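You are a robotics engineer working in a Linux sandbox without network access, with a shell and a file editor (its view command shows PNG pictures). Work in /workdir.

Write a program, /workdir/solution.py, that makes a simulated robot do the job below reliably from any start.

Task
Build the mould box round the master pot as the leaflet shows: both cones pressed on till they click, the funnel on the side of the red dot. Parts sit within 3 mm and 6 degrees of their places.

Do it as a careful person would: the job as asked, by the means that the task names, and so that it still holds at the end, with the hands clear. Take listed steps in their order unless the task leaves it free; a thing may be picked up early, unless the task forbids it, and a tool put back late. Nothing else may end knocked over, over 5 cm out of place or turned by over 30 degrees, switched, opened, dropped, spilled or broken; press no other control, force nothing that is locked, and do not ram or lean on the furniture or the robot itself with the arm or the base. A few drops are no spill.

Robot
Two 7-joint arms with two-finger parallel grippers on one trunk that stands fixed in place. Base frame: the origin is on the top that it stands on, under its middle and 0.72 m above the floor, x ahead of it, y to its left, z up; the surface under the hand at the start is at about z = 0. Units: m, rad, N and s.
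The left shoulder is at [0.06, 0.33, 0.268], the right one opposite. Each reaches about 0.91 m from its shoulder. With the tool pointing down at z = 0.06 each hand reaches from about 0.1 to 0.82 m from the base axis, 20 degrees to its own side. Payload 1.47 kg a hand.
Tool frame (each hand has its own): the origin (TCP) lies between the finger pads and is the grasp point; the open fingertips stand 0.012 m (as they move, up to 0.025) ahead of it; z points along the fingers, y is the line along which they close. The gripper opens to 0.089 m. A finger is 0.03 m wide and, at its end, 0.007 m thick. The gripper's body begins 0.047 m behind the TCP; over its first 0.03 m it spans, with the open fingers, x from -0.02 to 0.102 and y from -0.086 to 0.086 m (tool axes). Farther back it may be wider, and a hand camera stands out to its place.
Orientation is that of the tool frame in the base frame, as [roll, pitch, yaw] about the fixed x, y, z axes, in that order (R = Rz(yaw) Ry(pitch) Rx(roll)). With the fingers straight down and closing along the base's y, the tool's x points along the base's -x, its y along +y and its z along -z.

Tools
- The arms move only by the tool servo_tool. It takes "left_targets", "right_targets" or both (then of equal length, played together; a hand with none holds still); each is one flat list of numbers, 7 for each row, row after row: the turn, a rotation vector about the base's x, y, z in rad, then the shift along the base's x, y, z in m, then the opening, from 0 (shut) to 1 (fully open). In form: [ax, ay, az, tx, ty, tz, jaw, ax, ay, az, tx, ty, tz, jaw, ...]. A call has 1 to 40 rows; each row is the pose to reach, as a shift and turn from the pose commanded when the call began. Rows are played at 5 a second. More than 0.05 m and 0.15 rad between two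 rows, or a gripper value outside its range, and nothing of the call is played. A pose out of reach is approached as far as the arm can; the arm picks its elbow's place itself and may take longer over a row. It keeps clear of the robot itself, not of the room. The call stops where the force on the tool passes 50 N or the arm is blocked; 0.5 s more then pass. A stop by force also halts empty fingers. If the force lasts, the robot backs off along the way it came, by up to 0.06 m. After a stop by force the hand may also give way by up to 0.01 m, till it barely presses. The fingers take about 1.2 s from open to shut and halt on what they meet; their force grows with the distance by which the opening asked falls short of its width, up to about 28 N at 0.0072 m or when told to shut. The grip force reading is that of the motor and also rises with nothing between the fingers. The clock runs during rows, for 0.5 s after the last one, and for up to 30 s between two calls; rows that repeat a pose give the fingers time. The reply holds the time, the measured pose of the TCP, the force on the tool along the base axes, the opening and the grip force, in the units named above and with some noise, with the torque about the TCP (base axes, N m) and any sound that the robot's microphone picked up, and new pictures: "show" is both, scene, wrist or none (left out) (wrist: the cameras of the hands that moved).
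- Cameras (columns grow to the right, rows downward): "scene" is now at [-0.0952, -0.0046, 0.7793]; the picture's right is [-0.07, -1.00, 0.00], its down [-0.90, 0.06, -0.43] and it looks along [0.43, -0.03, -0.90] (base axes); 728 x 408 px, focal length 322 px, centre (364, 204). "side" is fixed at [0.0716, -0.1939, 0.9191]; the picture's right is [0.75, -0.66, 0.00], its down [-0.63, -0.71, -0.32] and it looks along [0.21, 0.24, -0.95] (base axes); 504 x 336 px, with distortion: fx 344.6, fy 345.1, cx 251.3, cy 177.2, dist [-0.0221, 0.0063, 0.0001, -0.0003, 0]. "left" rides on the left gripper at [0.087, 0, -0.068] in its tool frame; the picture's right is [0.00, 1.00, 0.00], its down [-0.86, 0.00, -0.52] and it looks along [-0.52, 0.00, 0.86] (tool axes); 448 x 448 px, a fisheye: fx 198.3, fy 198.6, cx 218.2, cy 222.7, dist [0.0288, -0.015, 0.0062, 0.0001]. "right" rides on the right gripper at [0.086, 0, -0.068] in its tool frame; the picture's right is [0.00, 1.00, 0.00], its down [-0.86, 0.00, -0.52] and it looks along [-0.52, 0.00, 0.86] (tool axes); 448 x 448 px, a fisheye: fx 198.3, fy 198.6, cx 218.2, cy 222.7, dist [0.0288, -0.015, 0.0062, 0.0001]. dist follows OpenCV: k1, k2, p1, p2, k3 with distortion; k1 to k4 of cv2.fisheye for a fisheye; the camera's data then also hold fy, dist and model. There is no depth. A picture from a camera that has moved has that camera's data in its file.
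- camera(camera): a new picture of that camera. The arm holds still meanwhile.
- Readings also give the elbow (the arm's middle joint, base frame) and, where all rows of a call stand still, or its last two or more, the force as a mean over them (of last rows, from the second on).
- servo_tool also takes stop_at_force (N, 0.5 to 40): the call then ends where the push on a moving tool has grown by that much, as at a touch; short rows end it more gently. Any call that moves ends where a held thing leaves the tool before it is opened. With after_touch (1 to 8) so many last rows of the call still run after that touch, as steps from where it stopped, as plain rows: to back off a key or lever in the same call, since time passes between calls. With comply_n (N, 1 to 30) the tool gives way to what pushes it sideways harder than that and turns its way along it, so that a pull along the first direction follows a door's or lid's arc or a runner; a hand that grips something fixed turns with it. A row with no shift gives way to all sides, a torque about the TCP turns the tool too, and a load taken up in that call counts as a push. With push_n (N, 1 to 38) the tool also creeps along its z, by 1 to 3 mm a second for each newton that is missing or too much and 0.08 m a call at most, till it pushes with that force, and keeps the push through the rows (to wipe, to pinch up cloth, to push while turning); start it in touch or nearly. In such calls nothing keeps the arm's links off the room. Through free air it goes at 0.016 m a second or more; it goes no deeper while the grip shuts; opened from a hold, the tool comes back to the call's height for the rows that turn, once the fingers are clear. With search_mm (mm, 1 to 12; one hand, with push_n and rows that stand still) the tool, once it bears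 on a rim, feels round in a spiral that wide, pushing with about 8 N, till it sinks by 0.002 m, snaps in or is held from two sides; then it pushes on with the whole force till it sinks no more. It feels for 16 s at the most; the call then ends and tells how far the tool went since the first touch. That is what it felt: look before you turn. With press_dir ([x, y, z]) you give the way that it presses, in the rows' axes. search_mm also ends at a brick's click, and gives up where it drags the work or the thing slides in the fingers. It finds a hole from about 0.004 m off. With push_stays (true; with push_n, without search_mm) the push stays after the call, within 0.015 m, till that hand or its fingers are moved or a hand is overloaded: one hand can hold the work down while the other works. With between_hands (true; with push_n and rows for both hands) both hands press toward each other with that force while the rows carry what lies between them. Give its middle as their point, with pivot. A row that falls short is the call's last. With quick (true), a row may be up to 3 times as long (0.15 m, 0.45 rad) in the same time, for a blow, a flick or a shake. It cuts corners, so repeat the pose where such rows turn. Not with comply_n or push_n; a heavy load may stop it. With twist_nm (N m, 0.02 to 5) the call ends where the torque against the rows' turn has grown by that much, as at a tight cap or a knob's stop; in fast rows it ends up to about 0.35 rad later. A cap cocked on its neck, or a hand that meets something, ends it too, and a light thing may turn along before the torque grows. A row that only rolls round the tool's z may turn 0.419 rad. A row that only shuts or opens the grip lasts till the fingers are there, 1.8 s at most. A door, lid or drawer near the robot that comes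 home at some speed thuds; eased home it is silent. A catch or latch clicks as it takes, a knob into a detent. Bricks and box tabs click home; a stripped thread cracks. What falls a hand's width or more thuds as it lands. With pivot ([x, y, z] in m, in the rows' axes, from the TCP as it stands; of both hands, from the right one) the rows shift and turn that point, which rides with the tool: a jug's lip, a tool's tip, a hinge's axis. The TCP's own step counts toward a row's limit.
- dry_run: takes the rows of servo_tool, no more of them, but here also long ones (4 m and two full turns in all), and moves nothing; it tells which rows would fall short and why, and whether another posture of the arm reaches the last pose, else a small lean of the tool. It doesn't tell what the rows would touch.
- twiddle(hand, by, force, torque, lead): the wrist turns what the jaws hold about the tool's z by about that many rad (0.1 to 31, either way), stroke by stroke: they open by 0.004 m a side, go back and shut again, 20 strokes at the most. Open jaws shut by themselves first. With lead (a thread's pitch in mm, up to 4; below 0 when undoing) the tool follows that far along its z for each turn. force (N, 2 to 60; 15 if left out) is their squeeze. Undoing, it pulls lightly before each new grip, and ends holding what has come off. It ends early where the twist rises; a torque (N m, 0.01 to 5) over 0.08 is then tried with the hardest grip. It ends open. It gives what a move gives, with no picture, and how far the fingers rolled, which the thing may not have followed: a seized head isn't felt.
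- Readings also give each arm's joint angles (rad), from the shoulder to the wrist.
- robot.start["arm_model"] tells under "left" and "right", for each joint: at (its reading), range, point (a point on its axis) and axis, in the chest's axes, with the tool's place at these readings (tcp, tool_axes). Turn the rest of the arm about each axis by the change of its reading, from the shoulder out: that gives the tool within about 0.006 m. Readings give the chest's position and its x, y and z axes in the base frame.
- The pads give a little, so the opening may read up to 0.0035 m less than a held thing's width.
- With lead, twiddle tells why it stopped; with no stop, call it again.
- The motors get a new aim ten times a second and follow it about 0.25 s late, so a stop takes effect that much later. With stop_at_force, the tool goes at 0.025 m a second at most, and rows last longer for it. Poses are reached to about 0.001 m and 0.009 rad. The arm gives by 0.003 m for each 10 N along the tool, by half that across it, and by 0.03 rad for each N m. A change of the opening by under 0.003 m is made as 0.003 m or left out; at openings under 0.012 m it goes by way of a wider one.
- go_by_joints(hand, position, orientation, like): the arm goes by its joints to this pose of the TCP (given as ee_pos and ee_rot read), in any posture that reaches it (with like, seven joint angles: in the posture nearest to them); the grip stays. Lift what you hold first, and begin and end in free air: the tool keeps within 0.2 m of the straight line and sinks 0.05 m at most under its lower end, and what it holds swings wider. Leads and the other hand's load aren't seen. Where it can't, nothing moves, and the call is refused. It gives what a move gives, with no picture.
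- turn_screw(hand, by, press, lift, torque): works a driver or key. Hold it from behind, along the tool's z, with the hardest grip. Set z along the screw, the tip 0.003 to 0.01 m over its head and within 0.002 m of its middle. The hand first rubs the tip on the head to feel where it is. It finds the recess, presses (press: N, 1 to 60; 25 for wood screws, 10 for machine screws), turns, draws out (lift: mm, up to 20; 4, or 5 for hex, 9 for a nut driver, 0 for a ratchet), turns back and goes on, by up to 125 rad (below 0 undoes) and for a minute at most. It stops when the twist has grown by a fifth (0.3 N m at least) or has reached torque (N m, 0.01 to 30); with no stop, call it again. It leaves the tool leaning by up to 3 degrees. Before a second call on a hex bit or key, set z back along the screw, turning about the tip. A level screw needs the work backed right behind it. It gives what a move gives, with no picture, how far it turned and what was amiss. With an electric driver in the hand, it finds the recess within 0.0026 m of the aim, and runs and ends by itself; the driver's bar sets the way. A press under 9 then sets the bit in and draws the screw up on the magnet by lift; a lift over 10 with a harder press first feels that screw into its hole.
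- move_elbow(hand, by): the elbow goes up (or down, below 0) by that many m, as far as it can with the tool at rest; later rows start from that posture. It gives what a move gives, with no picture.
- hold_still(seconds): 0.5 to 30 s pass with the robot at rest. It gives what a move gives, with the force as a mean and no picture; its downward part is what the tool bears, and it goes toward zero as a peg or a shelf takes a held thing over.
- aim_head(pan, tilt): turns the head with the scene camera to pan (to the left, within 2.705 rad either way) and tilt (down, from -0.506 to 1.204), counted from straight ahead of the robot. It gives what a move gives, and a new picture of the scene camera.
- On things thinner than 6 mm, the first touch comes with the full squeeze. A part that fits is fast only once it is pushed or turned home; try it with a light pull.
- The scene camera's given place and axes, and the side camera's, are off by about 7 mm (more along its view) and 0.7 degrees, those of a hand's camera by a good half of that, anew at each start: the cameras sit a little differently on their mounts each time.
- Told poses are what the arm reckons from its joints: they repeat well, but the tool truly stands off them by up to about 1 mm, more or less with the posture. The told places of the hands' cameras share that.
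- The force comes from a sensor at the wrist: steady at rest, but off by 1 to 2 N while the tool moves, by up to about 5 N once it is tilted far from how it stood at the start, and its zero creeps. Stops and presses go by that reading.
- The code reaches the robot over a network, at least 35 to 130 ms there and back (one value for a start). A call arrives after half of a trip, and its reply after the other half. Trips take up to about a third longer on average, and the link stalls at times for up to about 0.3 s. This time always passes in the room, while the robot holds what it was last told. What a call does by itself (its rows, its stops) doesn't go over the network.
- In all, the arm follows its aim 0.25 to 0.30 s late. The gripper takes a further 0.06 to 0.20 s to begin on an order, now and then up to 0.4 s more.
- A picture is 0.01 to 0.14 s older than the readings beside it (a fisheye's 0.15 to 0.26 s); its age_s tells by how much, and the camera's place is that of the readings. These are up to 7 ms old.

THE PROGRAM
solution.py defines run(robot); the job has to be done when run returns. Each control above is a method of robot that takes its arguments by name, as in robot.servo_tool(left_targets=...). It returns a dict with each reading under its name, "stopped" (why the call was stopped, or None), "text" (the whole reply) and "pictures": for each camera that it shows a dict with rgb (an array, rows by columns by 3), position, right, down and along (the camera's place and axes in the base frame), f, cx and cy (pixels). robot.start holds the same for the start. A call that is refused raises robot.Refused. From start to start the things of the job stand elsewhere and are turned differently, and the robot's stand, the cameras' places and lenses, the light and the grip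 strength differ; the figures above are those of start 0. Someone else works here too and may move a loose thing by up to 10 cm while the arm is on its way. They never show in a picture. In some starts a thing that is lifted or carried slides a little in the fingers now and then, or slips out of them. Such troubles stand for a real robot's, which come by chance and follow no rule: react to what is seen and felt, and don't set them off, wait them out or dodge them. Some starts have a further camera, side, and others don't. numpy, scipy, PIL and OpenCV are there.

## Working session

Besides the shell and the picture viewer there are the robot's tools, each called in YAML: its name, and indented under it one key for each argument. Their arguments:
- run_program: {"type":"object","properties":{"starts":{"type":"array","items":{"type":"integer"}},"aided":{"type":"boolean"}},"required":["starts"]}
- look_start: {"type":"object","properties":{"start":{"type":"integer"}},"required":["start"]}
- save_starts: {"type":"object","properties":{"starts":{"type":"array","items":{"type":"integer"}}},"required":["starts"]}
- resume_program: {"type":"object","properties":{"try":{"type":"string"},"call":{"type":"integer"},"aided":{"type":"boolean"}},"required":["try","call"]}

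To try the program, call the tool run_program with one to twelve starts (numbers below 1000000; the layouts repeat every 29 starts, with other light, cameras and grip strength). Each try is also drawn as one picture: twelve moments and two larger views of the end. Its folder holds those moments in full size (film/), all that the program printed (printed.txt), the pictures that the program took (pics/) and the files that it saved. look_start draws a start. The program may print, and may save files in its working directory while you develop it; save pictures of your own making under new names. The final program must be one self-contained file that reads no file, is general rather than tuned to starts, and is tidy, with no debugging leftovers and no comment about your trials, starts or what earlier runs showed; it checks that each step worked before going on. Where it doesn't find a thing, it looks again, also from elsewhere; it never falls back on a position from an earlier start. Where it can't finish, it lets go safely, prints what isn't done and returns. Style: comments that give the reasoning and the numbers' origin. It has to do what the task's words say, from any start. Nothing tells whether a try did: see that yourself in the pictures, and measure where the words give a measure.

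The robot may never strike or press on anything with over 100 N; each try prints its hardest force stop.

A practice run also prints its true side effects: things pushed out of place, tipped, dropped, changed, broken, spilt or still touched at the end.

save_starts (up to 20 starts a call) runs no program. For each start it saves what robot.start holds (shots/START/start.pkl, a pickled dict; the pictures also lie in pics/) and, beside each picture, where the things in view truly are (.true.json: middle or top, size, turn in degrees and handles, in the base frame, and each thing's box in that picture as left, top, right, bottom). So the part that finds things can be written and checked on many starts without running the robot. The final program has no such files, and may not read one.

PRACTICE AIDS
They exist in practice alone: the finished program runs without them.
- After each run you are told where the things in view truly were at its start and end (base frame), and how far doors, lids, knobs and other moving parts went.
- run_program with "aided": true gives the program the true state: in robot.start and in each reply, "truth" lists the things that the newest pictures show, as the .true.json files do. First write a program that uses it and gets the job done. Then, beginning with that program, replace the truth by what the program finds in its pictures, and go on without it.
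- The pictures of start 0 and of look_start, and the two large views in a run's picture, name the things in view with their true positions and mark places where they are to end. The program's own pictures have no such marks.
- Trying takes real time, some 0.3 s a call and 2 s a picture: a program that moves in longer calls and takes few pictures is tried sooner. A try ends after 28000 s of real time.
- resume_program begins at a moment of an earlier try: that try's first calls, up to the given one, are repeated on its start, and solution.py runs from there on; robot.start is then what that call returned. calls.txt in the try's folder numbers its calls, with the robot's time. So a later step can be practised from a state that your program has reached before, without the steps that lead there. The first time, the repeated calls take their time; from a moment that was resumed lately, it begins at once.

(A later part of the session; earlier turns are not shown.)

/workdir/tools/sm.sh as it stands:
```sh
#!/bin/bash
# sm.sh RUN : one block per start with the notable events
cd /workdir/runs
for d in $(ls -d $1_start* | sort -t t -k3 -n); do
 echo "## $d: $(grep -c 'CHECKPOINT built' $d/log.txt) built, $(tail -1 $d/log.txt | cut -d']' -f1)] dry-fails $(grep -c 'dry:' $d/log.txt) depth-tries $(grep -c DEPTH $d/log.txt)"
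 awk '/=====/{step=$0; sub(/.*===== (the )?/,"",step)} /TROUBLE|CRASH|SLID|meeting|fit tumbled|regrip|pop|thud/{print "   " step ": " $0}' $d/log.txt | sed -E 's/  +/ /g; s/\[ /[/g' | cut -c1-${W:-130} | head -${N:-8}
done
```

run_program:
  starts: [58,59,61,64,66,75,77,78,80,85,86,60]
  aided: true

```text
start 58: the program ran to its end; ended at 614 s after 457 calls; force stops 0; side effects: none; picture: runs/034_start58/film.png
truly, at the start (base frame, m): master pot middle [0.454, -0.089, 0.024], turned 87.0 degrees; long wall middle [0.257, 0.215, 0.046], turned -90.0 degrees; short wall middle [0.367, 0.215, 0.046], turned -90.0 degrees; long wall middle [0.312, 0.215, 0.046], turned -90.0 degrees; short wall middle [0.422, 0.215, 0.046], turned -90.0 degrees; pouring bridge middle [0.138, -0.078, 0.012], turned 133.0 degrees; weight pin middle [0.281, -0.202, 0.01], turned 63.0 degrees; small funnel middle [0.253, -0.311, 0.021], turned -108.0 degrees; register cone middle [0.308, -0.133, 0.007], turned 166.0 degrees; register cone middle [0.39, -0.146, 0.007], turned 33.0 degrees; mould box leaflet middle [0.635, -0.001, 0.128], turned -91.0 degrees; sliding pin middle [0.327, -0.515, 0.016], turned -83.0 degrees; votive mould middle [0.417, -0.54, 0.025], turned 90.0 degrees; sliding pin middle [0.267, -0.515, 0.016], turned -91.0 degrees
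truly, at the end (base frame, m): master pot middle [0.338, 0.0, 0.04], turned 78.0 degrees; long wall middle [0.293, 0.0, 0.046], turned -90.0 degrees; short wall middle [0.337, -0.053, 0.046], turned -180.0 degrees; long wall middle [0.381, 0.0, 0.046], turned -90.0 degrees; short wall middle [0.337, 0.053, 0.046], turned 0.0 degrees; pouring bridge middle [0.338, 0.0, 0.084], turned -90.0 degrees; weight pin middle [0.338, 0.0, 0.094], turned -45.0 degrees; small funnel middle [0.337, -0.036, 0.104], turned -90.0 degrees; register cone middle [0.364, -0.036, 0.026], turned 166.0 degrees; register cone middle [0.31, 0.036, 0.026], turned 129.0 degrees
The mould box is built.
finished, real 667s

start 59: the program ran to its end; ended at 587 s after 429 calls; force stops 0; side effects: none; picture: runs/034_start59/film.png
truly, at the start (base frame, m): master pot middle [0.324, 0.026, 0.024], turned 37.0 degrees; long wall middle [0.257, 0.415, 0.046], turned -90.0 degrees; short wall middle [0.367, 0.415, 0.046], turned -90.0 degrees; long wall middle [0.312, 0.415, 0.046], turned -90.0 degrees; short wall middle [0.422, 0.415, 0.046], turned -90.0 degrees; pouring bridge middle [0.177, -0.106, 0.012], turned -22.0 degrees; weight pin middle [0.163, 0.212, 0.01], turned -3.0 degrees; small funnel middle [0.081, 0.088, 0.021], turned 92.0 degrees; register cone middle [0.214, 0.202, 0.007], turned -71.0 degrees; register cone middle [0.212, 0.115, 0.007], turned 92.0 degrees; mould box leaflet middle [0.581, 0.218, 0.128], turned -95.0 degrees
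truly, at the end (base frame, m): master pot middle [0.337, 0.2, 0.04], turned 49.0 degrees; long wall middle [0.293, 0.2, 0.046], turned 90.0 degrees; short wall middle [0.337, 0.147, 0.046], turned 0.0 degrees; long wall middle [0.381, 0.2, 0.046], turned -90.0 degrees; short wall middle [0.337, 0.253, 0.046], turned -180.0 degrees; pouring bridge middle [0.337, 0.201, 0.084], turned -89.0 degrees; weight pin middle [0.336, 0.201, 0.094], turned -5.0 degrees; small funnel middle [0.337, 0.165, 0.104], turned 112.0 degrees; register cone middle [0.364, 0.164, 0.026], turned -58.0 degrees; register cone middle [0.31, 0.236, 0.026], turned -48.0 degrees
The mould box is built.
finished, real 631s

start 61: the program ran to its end; ended at 792 s after 566 calls; force stops 0; side effects: none; picture: runs/034_start61/film.png
truly, at the start (base frame, m): master pot middle [0.153, 0.091, 0.024], turned -132.0 degrees; long wall middle [0.257, 0.315, 0.046], turned -90.0 degrees; short wall middle [0.367, 0.315, 0.046], turned -90.0 degrees; long wall middle [0.312, 0.315, 0.046], turned -90.0 degrees; short wall middle [0.422, 0.315, 0.046], turned -90.0 degrees; pouring bridge middle [0.443, -0.106, 0.012], turned 123.0 degrees; weight pin middle [0.186, -0.061, 0.01], turned -152.0 degrees; small funnel middle [0.112, -0.014, 0.021], turned 117.0 degrees; register cone middle [0.093, 0.171, 0.007], turned -88.0 degrees; register cone middle [0.362, -0.037, 0.007], turned -152.0 degrees; mould box leaflet middle [0.612, 0.038, 0.128], turned -92.0 degrees
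truly, at the end (base frame, m): master pot middle [0.338, 0.1, 0.04], turned -103.0 degrees; long wall middle [0.293, 0.1, 0.046], turned -90.0 degrees; short wall middle [0.337, 0.047, 0.046], turned 0.0 degrees; long wall middle [0.381, 0.1, 0.046], turned -90.0 degrees; short wall middle [0.337, 0.153, 0.046], turned 0.0 degrees; pouring bridge middle [0.338, 0.099, 0.084], turned -90.0 degrees; weight pin middle [0.337, 0.1, 0.094], turned -159.0 degrees; small funnel middle [0.338, 0.063, 0.104], turned 57.0 degrees; register cone middle [0.31, 0.136, 0.026], turned 82.0 degrees; register cone middle [0.364, 0.064, 0.026], turned 139.0 degrees
The mould box is built.
finished, real 792s

start 64: the program ran to its end; ended at 621 s after 460 calls; force stops 0; side effects: none; picture: runs/034_start64/film.png
truly, at the start (base frame, m): master pot middle [0.182, -0.094, 0.024], turned -113.0 degrees; long wall middle [0.257, 0.315, 0.046], turned -90.0 degrees; short wall middle [0.367, 0.315, 0.046], turned -90.0 degrees; long wall middle [0.312, 0.315, 0.046], turned -90.0 degrees; short wall middle [0.422, 0.315, 0.046], turned -90.0 degrees; pouring bridge middle [0.36, -0.247, 0.012], turned -178.0 degrees; weight pin middle [0.218, 0.124, 0.01], turned 120.0 degrees; small funnel middle [0.485, 0.146, 0.021], turned -63.0 degrees; register cone middle [0.427, 0.096, 0.007], turned -25.0 degrees; register cone middle [0.456, 0.003, 0.007], turned 93.0 degrees; mould box leaflet middle [0.63, 0.182, 0.128], turned -88.0 degrees
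truly, at the end (base frame, m): master pot middle [0.337, 0.1, 0.04], turned -117.0 degrees; long wall middle [0.293, 0.1, 0.046], turned -90.0 degrees; short wall middle [0.337, 0.047, 0.046], turned 0.0 degrees; long wall middle [0.381, 0.1, 0.046], turned -90.0 degrees; short wall middle [0.337, 0.153, 0.046], turned -180.0 degrees; pouring bridge middle [0.337, 0.1, 0.084], turned -90.0 degrees; weight pin middle [0.337, 0.1, 0.094], turned 126.0 degrees; small funnel middle [0.337, 0.064, 0.104], turned -64.0 degrees; register cone middle [0.31, 0.136, 0.026], turned -22.0 degrees; register cone middle [0.364, 0.064, 0.026], turned -60.0 degrees
The mould box is built.
finished, real 634s

start 66: the program ran to its end; ended at 618 s after 435 calls; force stops 0; side effects: none; picture: runs/034_start66/film.png
truly, at the start (base frame, m): master pot middle [0.144, 0.098, 0.024], turned -141.0 degrees; long wall middle [0.207, 0.315, 0.046], turned -90.0 degrees; short wall middle [0.317, 0.315, 0.046], turned -90.0 degrees; long wall middle [0.262, 0.315, 0.046], turned -90.0 degrees; short wall middle [0.372, 0.315, 0.046], turned -90.0 degrees; pouring bridge middle [0.376, -0.064, 0.012], turned 149.0 degrees; weight pin middle [0.424, -0.208, 0.01], turned 1.0 degrees; small funnel middle [0.319, -0.24, 0.021], turned -158.0 degrees; register cone middle [0.214, -0.11, 0.007], turned 69.0 degrees; register cone middle [0.15, 0.161, 0.007], turned -176.0 degrees; mould box leaflet middle [0.581, 0.072, 0.128], turned -91.0 degrees; votive mould middle [0.367, -0.44, 0.025], turned 90.0 degrees; sliding pin middle [0.277, -0.415, 0.016], turned -83.0 degrees
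truly, at the end (base frame, m): master pot middle [0.288, 0.1, 0.04], turned -154.0 degrees; long wall middle [0.243, 0.1, 0.046], turned -90.0 degrees; short wall middle [0.287, 0.047, 0.046], turned 180.0 degrees; long wall middle [0.331, 0.1, 0.046], turned -90.0 degrees; short wall middle [0.287, 0.153, 0.046], turned 0.0 degrees; pouring bridge middle [0.288, 0.1, 0.084], turned -90.0 degrees; weight pin middle [0.288, 0.099, 0.094], turned -143.0 degrees; small funnel middle [0.287, 0.064, 0.104], turned -144.0 degrees; register cone middle [0.26, 0.136, 0.026], turned -40.0 degrees; register cone middle [0.314, 0.064, 0.026], turned -34.0 degrees; spiral plate middle [0.246, -0.798, 0.013], turned -100.0 degrees
The mould box is built.
finished, real 663s

start 75: the program ran to its end; ended at 577 s after 423 calls; force stops 0; side effects: none; picture: runs/034_start75/film.png
truly, at the start (base frame, m): master pot middle [0.184, 0.224, 0.024], turned 101.0 degrees; long wall middle [0.257, 0.365, 0.046], turned -90.0 degrees; short wall middle [0.367, 0.365, 0.046], turned -90.0 degrees; long wall middle [0.312, 0.365, 0.046], turned -90.0 degrees; short wall middle [0.422, 0.365, 0.046], turned -90.0 degrees; pouring bridge middle [0.226, -0.203, 0.012], turned 111.0 degrees; weight pin middle [0.162, 0.014, 0.01], turned -37.0 degrees; small funnel middle [0.24, 0.029, 0.021], turned -44.0 degrees; register cone middle [0.228, 0.152, 0.007], turned -177.0 degrees; register cone middle [0.203, 0.113, 0.007], turned -49.0 degrees; mould box leaflet middle [0.566, 0.136, 0.128], turned -95.0 degrees
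truly, at the end (base frame, m): master pot middle [0.336, 0.15, 0.04], turned 87.0 degrees; long wall middle [0.293, 0.15, 0.046], turned -90.0 degrees; short wall middle [0.337, 0.097, 0.046], turned 180.0 degrees; long wall middle [0.381, 0.15, 0.046], turned -90.0 degrees; short wall middle [0.337, 0.203, 0.046], turned -180.0 degrees; pouring bridge middle [0.337, 0.15, 0.084], turned -90.0 degrees; weight pin middle [0.337, 0.15, 0.094], turned 144.0 degrees; small funnel middle [0.337, 0.114, 0.104], turned 12.0 degrees; register cone middle [0.364, 0.114, 0.026], turned -77.0 degrees; register cone middle [0.31, 0.186, 0.026], turned -42.0 degrees
The mould box is built.
finished, real 614s

start 77: the program ran to its end; ended at 1019 s after 741 calls; force stops 0; side effects: none; picture: runs/034_start77/film.png
truly, at the start (base frame, m): master pot middle [0.097, 0.071, 0.024], turned -16.0 degrees; long wall middle [0.207, 0.315, 0.046], turned -90.0 degrees; short wall middle [0.317, 0.315, 0.046], turned -90.0 degrees; long wall middle [0.262, 0.315, 0.046], turned -90.0 degrees; short wall middle [0.372, 0.315, 0.046], turned -90.0 degrees; pouring bridge middle [0.393, -0.016, 0.012], turned 48.0 degrees; weight pin middle [0.105, -0.107, 0.01], turned 59.0 degrees; small funnel middle [0.137, 0.167, 0.021], turned -18.0 degrees; register cone middle [0.381, -0.136, 0.007], turned -36.0 degrees; register cone middle [0.283, -0.226, 0.007], turned -149.0 degrees; mould box leaflet middle [0.568, 0.131, 0.128], turned -91.0 degrees
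truly, at the end (base frame, m): master pot middle [0.288, 0.1, 0.04], turned -46.0 degrees; long wall middle [0.243, 0.1, 0.046], turned -90.0 degrees; short wall middle [0.287, 0.047, 0.046], turned -180.0 degrees; long wall middle [0.331, 0.101, 0.046], turned 90.0 degrees; short wall middle [0.287, 0.153, 0.046], turned 0.0 degrees; pouring bridge middle [0.287, 0.101, 0.084], turned -90.0 degrees; weight pin middle [0.288, 0.101, 0.094], turned -96.0 degrees; small funnel middle [0.287, 0.065, 0.104], turned -57.0 degrees; register cone middle [0.314, 0.064, 0.026], turned 73.0 degrees; register cone middle [0.26, 0.136, 0.026], turned -151.0 degrees; spiral plate middle [0.246, -0.798, 0.013], turned -100.0 degrees
The mould box is built.
finished, real 980s

start 78: the program ran to its end; ended at 633 s after 472 calls; force stops 0; side effects: none; picture: runs/034_start78/film.png
truly, at the start (base frame, m): master pot middle [0.095, 0.035, 0.024], turned -18.0 degrees; long wall middle [0.157, 0.265, 0.046], turned -90.0 degrees; short wall middle [0.267, 0.265, 0.046], turned -90.0 degrees; long wall middle [0.212, 0.265, 0.046], turned -90.0 degrees; short wall middle [0.322, 0.265, 0.046], turned -90.0 degrees; pouring bridge middle [0.375, -0.217, 0.012], turned -175.0 degrees; weight pin middle [0.272, -0.097, 0.01], turned 44.0 degrees; small funnel middle [0.117, -0.115, 0.021], turned 82.0 degrees; register cone middle [0.389, 0.028, 0.007], turned -55.0 degrees; register cone middle [0.103, -0.029, 0.007], turned -94.0 degrees; mould box leaflet middle [0.521, 0.079, 0.128], turned -90.0 degrees
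truly, at the end (base frame, m): master pot middle [0.237, 0.05, 0.04], turned 13.0 degrees; long wall middle [0.193, 0.05, 0.046], turned -90.0 degrees; short wall middle [0.237, -0.003, 0.046], turned -180.0 degrees; long wall middle [0.281, 0.05, 0.046], turned -90.0 degrees; short wall middle [0.237, 0.103, 0.046], turned -180.0 degrees; pouring bridge middle [0.238, 0.051, 0.084], turned -90.0 degrees; weight pin middle [0.238, 0.051, 0.094], turned -19.0 degrees; small funnel middle [0.238, 0.014, 0.104], turned 124.0 degrees; register cone middle [0.21, 0.086, 0.026], turned 64.0 degrees; register cone middle [0.264, 0.014, 0.026], turned 80.0 degrees; spiral plate middle [0.196, -0.848, 0.013], turned -100.0 degrees; votive lid middle [0.24, 0.87, 0.015], turned -70.0 degrees; votive candle middle [0.24, 0.97, 0.027], turned 90.0 degrees
The mould box is built.
finished, real 670s

start 80: the program ran to its end; ended at 1036 s after 800 calls; force stops 0; side effects: none; picture: runs/034_start80/film.png
truly, at the start (base frame, m): master pot middle [0.264, -0.125, 0.024], turned -95.0 degrees; long wall middle [0.257, 0.215, 0.046], turned -90.0 degrees; short wall middle [0.367, 0.215, 0.046], turned -90.0 degrees; long wall middle [0.312, 0.215, 0.046], turned -90.0 degrees; short wall middle [0.422, 0.215, 0.046], turned -90.0 degrees; pouring bridge middle [0.081, -0.156, 0.012], turned 133.0 degrees; weight pin middle [0.473, -0.153, 0.01], turned -95.0 degrees; small funnel middle [0.158, 0.059, 0.021], turned -62.0 degrees; register cone middle [0.425, -0.34, 0.007], turned -165.0 degrees; register cone middle [0.377, -0.165, 0.007], turned -156.0 degrees; mould box leaflet middle [0.597, 0.106, 0.128], turned -94.0 degrees; sliding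 pin middle [0.327, -0.515, 0.016], turned -83.0 degrees; votive mould middle [0.417, -0.54, 0.025], turned 90.0 degrees; sliding pin middle [0.267, -0.515, 0.016], turned -91.0 degrees
truly, at the end (base frame, m): master pot middle [0.337, 0.001, 0.04], turned -90.0 degrees; long wall middle [0.293, 0.0, 0.046], turned -90.0 degrees; short wall middle [0.337, -0.053, 0.046], turned -180.0 degrees; long wall middle [0.382, 0.0, 0.046], turned -90.0 degrees; short wall middle [0.337, 0.053, 0.046], turned 180.0 degrees; pouring bridge middle [0.337, 0.001, 0.084], turned -90.0 degrees; weight pin middle [0.384, 0.012, 0.095], turned -104.0 degrees; small funnel middle [0.158, 0.059, 0.021], turned -62.0 degrees; register cone middle [0.31, 0.036, 0.026], turned 158.0 degrees; register cone middle [0.364, -0.036, 0.026], turned 133.0 degrees
Stopped at the weight pin: it is not seen in its place.
Not in place: the weight pin, the funnel.
finished, real 1026s

start 85: the program ran to its end; ended at 757 s after 527 calls; force stops 0; side effects: none; picture: runs/034_start85/film.png
truly, at the start (base frame, m): master pot middle [0.118, 0.093, 0.024], turned -109.0 degrees; long wall middle [0.207, 0.315, 0.046], turned -90.0 degrees; short wall middle [0.317, 0.315, 0.046], turned -90.0 degrees; long wall middle [0.262, 0.315, 0.046], turned -90.0 degrees; short wall middle [0.372, 0.315, 0.046], turned -90.0 degrees; pouring bridge middle [0.086, -0.065, 0.012], turned -96.0 degrees; weight pin middle [0.237, -0.091, 0.01], turned 174.0 degrees; small funnel middle [0.481, -0.105, 0.021], turned 171.0 degrees; register cone middle [0.183, 0.103, 0.007], turned -70.0 degrees; register cone middle [0.179, 0.029, 0.007], turned 100.0 degrees; mould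 box leaflet middle [0.533, 0.18, 0.128], turned -93.0 degrees
truly, at the end (base frame, m): master pot middle [0.286, 0.101, 0.04], turned -126.0 degrees; long wall middle [0.243, 0.1, 0.046], turned -90.0 degrees; short wall middle [0.287, 0.047, 0.046], turned 180.0 degrees; long wall middle [0.331, 0.1, 0.046], turned -90.0 degrees; short wall middle [0.287, 0.153, 0.046], turned 0.0 degrees; pouring bridge middle [0.286, 0.099, 0.084], turned -90.0 degrees; weight pin middle [0.286, 0.099, 0.094], turned -173.0 degrees; small funnel middle [0.287, 0.063, 0.104], turned 135.0 degrees; register cone middle [0.314, 0.064, 0.026], turned -53.0 degrees; register cone middle [0.26, 0.136, 0.026], turned -59.0 degrees; spiral plate middle [0.246, -0.798, 0.013], turned -100.0 degrees
The mould box is built.
finished, real 740s

start 86: the program ran to its end; ended at 613 s after 442 calls; force stops 0; side effects: none; picture: runs/034_start86/film.png
truly, at the start (base frame, m): master pot middle [0.313, -0.078, 0.024], turned 167.0 degrees; long wall middle [0.257, 0.315, 0.046], turned -90.0 degrees; short wall middle [0.367, 0.315, 0.046], turned -90.0 degrees; long wall middle [0.312, 0.315, 0.046], turned -90.0 degrees; short wall middle [0.422, 0.315, 0.046], turned -90.0 degrees; pouring bridge middle [0.438, -0.179, 0.012], turned -156.0 degrees; weight pin middle [0.229, -0.031, 0.01], turned 69.0 degrees; small funnel middle [0.415, -0.053, 0.021], turned -103.0 degrees; register cone middle [0.083, 0.041, 0.007], turned -52.0 degrees; register cone middle [0.19, 0.09, 0.007], turned -122.0 degrees; mould box leaflet middle [0.615, 0.155, 0.128], turned -92.0 degrees
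truly, at the end (base frame, m): master pot middle [0.337, 0.101, 0.04], turned -177.0 degrees; long wall middle [0.293, 0.1, 0.046], turned -90.0 degrees; short wall middle [0.337, 0.047, 0.046], turned 0.0 degrees; long wall middle [0.381, 0.1, 0.046], turned -90.0 degrees; short wall middle [0.337, 0.153, 0.046], turned -180.0 degrees; pouring bridge middle [0.336, 0.1, 0.084], turned -90.0 degrees; weight pin middle [0.336, 0.1, 0.094], turned 144.0 degrees; small funnel middle [0.337, 0.065, 0.104], turned -88.0 degrees; register cone middle [0.31, 0.136, 0.026], turned 173.0 degrees; register cone middle [0.364, 0.064, 0.026], turned 143.0 degrees
The mould box is built.
finished, real 641s

start 60: the program ran to its end; ended at 1812 s after 2007 calls; force stops 0; side effects: none; picture: runs/034_start60/film.png
truly, at the start (base frame, m): master pot middle [0.425, -0.204, 0.024], turned -12.0 degrees; long wall middle [0.207, 0.265, 0.046], turned -90.0 degrees; short wall middle [0.317, 0.265, 0.046], turned -90.0 degrees; long wall middle [0.262, 0.265, 0.046], turned -90.0 degrees; short wall middle [0.372, 0.265, 0.046], turned -90.0 degrees; pouring bridge middle [0.142, -0.195, 0.012], turned -127.0 degrees; weight pin middle [0.396, -0.11, 0.01], turned 91.0 degrees; small funnel middle [0.183, 0.017, 0.021], turned -52.0 degrees; register cone middle [0.217, -0.074, 0.007], turned -37.0 degrees; register cone middle [0.147, 0.123, 0.007], turned -149.0 degrees; mould box leaflet middle [0.574, 0.092, 0.128], turned -87.0 degrees
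truly, at the end (base frame, m): master pot middle [0.288, 0.05, 0.04], turned 46.0 degrees; long wall middle [0.255, 0.05, 0.052], turned -90.0 degrees; short wall middle [0.317, 0.267, 0.046], turned -90.0 degrees; long wall middle [0.375, 0.057, 0.015], turned -90.0 degrees; short wall middle [0.372, 0.265, 0.046], turned -90.0 degrees; pouring bridge middle [0.142, -0.195, 0.012], turned -127.0 degrees; weight pin middle [0.396, -0.11, 0.01], turned 91.0 degrees; small funnel middle [0.183, 0.017, 0.021], turned -52.0 degrees; register cone middle [0.314, 0.014, 0.026], turned -62.0 degrees; register cone middle [0.26, 0.086, 0.026], turned -54.0 degrees; spiral plate middle [0.246, -0.848, 0.013], turned -100.0 degrees
Stopped at the first short wall: no clear pose is in reach.
Not in place: the first short wall, the second short wall, the bridge, the weight pin, the funnel.
finished, real 2630s
```

```bash
cd /workdir; sed -i 's/TROUBLE|CRASH|SLID|no plan|meeting|tumbled:|unwind|pop|thud/TROUBLE|CRASH|SLID|meeting|fit tumbled|regrip|pop|thud/' tools/sm.sh; N=12 tools/sm.sh 034
```

```text
## 034_start58: 10 built, [457 614s] dry-fails 6 depth-tries 12
 first cone: [54 90s] TROUBLE it slipped
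 first cone: [73 116s] fit tumbled: x [-0.1 -0.1 0.2 0.3 3.6 -2.3] swell -0.4 merit 0.86 n 145
## 034_start59: 10 built, [429 586s] dry-fails 0 depth-tries 12
## 034_start60: 5 built, [2007 1812s] dry-fails 648 depth-tries 177
 first short wall: [305 393s] TROUBLE misfit it would not go in
 first short wall: [309 402s] regrip [1.3 0.6 1.4]
 first short wall: [354 456s] TROUBLE misfit it would not go in
 first short wall: [358 465s] regrip [0.9 0.2 0.9]
 first short wall: [468 598s] TROUBLE it would not go in
 first short wall: [536 681s] TROUBLE misfit it would not go in
 first short wall: [540 690s] regrip [0.6 -0.5 0.5]
 first short wall: [586 744s] TROUBLE misfit it would not go in
 first short wall: [590 753s] regrip [1.1 0.5 0.9]
 first short wall: [696 885s] TROUBLE it would not go in
 first short wall: [726 915s] TROUBLE it is not as it was
 first short wall: [749 949s] fit tumbled: x [-1.9 3.8 -9.9 105.2 26.7 -25.8] swell -0.2 merit 0.71 n 308
## 034_start61: 10 built, [566 792s] dry-fails 0 depth-tries 11
 second cone: [109 184s] TROUBLE it is not as it was
 second cone: [178 294s] TROUBLE it slipped
 second cone: [197 318s] fit tumbled: x [0.1 0.4 0.9 -3.9 3.7 1.7] swell -0.0 merit 0.77 n 148
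 first long wall: [297 442s] fit SLID: x [-0.4 -0.4 0. 5.3 -1. 8.3 22.1] swell -0.0 merit 0.71 n 114
 second short wall: [383 539s] TROUBLE it slipped
 second short wall: [402 560s] fit tumbled: x [-2.1 0.4 1.7 -141.7 -209.4 18. ] swell -0.3 merit 0.70 n 550
 second short wall: [415 585s] meeting [330 0 240] x[1. 0. 0.] z[0. -0.71 -0.71] [370 -35 257] x[1. -0. -0.] z[-0. 0.71 -0.71]
 weight pin: [499 690s] fit SLID: x [0.2 -0. 0. 0.2 -7.3 6.4 3.5] swell -0.7 merit 0.60 n 42
## 034_start64: 10 built, [460 621s] dry-fails 0 depth-tries 11
 second long wall: [252 353s] fit SLID: x [-0.3 -0.3 0. 6.2 -0.2 6.5 3.7] swell -0.1 merit 0.69 n 111
 second short wall: [311 424s] fit SLID: x [-0.3 -0.3 0. 4.3 -0.2 9.1 5. ] swell -0.1 merit 0.74 n 107
## 034_start66: 10 built, [435 618s] dry-fails 3 depth-tries 13
 pot: [176 259s] fit SLID: x [-0.1 -0.1 0. 0.5 16.8 -0. 5.4] swell 0.2 merit 0.67 n 111
## 034_start75: 10 built, [423 577s] dry-fails 0 depth-tries 13
## 034_start77: 10 built, [741 1019s] dry-fails 0 depth-tries 34
 first cone: [53 86s] TROUBLE it slipped
 first cone: [72 112s] fit tumbled: x [-0. 0.3 0.7 -1.5 -3.9 -2.3] swell -0.4 merit 0.83 n 149
 second cone: [149 227s] TROUBLE it slipped
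 second cone: [168 252s] fit tumbled: x [-0.2 0.2 0.6 3.1 -5.6 -5.7] swell -0.4 merit 0.76 n 146
 second long wall: [325 464s] fit SLID: x [0.1 -0.8 -0. -0.5 -0.5 11.9 9.5] swell 0.1 merit 0.39 n 79
 second long wall: [325 464s] TROUBLE misfit it has shifted in the fingers
 second long wall: [329 473s] regrip [-0.2 -0.8 23.8]
 first short wall: [370 520s] fit SLID: x [-0.2 -0.2 0. 0.4 -1. -0.6 6.9] swell 0.1 merit 0.79 n 75
 second short wall: [395 553s] TROUBLE it slipped
 second short wall: [415 576s] fit tumbled: x [-0.8 -4.3 -0.6 2.5 0.3 6.7] swell -0.1 merit 0.92 n 316
 weight pin: [490 672s] TROUBLE the fingers did not close on it
 weight pin: [514 732s] fit tumbled: x [0.2 0.3 -0.7 10.8 5.1 -1.8] swell -0.6 merit 0.83 n 126
## 034_start78: 10 built, [472 633s] dry-fails 0 depth-tries 13
## 034_start80: 8 built, [800 1036s] dry-fails 0 depth-tries 35
 weight pin: [473 594s] TROUBLE it is not seen in its place
 weight pin: [496 631s] TROUBLE it could not be made out
 weight pin: [515 653s] fit tumbled: x [1. 2.7 0.3 -153.1 127. 1.5] swell -0.6 merit 0.45 n 125
 weight pin: [527 673s] TROUBLE the fingers did not close on it
 weight pin: [546 694s] fit tumbled: x [-0.4 2.3 3.7 -128.1 -40.2 78.2] swell -0.5 merit 0.48 n 127
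 weight pin: [550 708s] TROUBLE it is not as it was
 weight pin: [574 734s] TROUBLE it could not be made out
 weight pin: [597 759s] fit tumbled: x [0.3 1.6 1.6 -107.3 73.6 -26.2] swell -0.6 merit 0.45 n 126
 weight pin: [601 768s] TROUBLE it is not as it was
 weight pin: [625 794s] fit tumbled: x [-0.9 1. -1.6 -90.1 74.3 46.8] swell -0.5 merit 0.42 n 126
 weight pin: [629 807s] TROUBLE it is not as it was
 weight pin: [653 833s] fit tumbled: x [-3.1 4.6 -2.2 -190.5 -81. 90.3] swell -0.3 merit 0.47 n 126
## 034_start85: 10 built, [527 757s] dry-fails 0 depth-tries 10
 first cone: [41 74s] TROUBLE the fingers touched something on the way to it
 first cone: [61 103s] fit tumbled: x [0.2 0.3 0.5 8.2 2.5 4.2] swell -0.2 merit 0.86 n 146
 first cone: [68 118s] TROUBLE the fingers touched something on the way to it
 first cone: [92 162s] fit tumbled: x [0.4 0.1 0.4 6.1 2. 1.3] swell -0.3 merit 0.88 n 145
 first cone: [99 177s] TROUBLE the fingers touched something on the way to it
 first cone: [123 221s] fit tumbled: x [-0.1 0.1 0.1 6.6 2.2 1.1] swell -0.2 merit 0.93 n 146
## 034_start86: 10 built, [442 613s] dry-fails 0 depth-tries 11
```

```bash
cd /workdir && ls && wc -l src/*.py && ls runs | tail -20 && cat tools/lg.sh tools/sm.sh
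```

```text
build.sh
exp
pics
runs
shots
solution.py
src
src_v1
src_v2
src_v3
start0
tools
view
   358 src/a_geometry.py
   497 src/b_vision.py
   229 src/c_arm.py
   149 src/c_bench.py
   536 src/d_hands.py
   376 src/e_job.py
   152 src/z_debug.py
  2297 total
030_start71
030_start73
030_start74
030_start82
031_start18
031_start68
032_start18
033_start18
034_start58
034_start59
034_start60
034_start61
034_start64
034_start66
034_start75
034_start77
034_start78
034_start80
034_start85
034_start86
#!/bin/bash
# lg.sh RUN_startN from to : log lines between two call numbers
f=/workdir/runs/$1/log.txt; [ -f $f ] || f=/workdir/runs/$1/printed.txt
awk -v a=${2:-0} -v b=${3:-99999} '{n=substr($1,2)+0; if(n>=a&&n<=b)print}' $f | grep -v -E "${4:-fit (sure|found)|CHECKPOINT}" | sed -E 's/  +/ /g; s/\[ /[/g; s/stopped in row [0-9]+ \([a-z]+ hand\): //; s/; the commanded pose[^{]*//; s/the force on the tool changed by as much as was asked/touch/' | cut -c1-${W:-170}
#!/bin/bash
# sm.sh RUN : one block per start with the notable events
cd /workdir/runs
for d in $(ls -d $1_start* | sort -t t -k3 -n); do
 echo "## $d: $(grep -c 'CHECKPOINT built' $d/log.txt) built, $(tail -1 $d/log.txt | cut -d']' -f1)] dry-fails $(grep -c 'dry:' $d/log.txt) depth-tries $(grep -c DEPTH $d/log.txt)"
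 awk '/=====/{step=$0; sub(/.*===== (the )?/,"",step)} /TROUBLE|CRASH|SLID|meeting|fit tumbled|regrip|pop|thud/{print "   " step ": " $0}' $d/log.txt | sed -E 's/  +/ /g; s/\[ /[/g' | cut -c1-${W:-130} | head -${N:-8}
done
```

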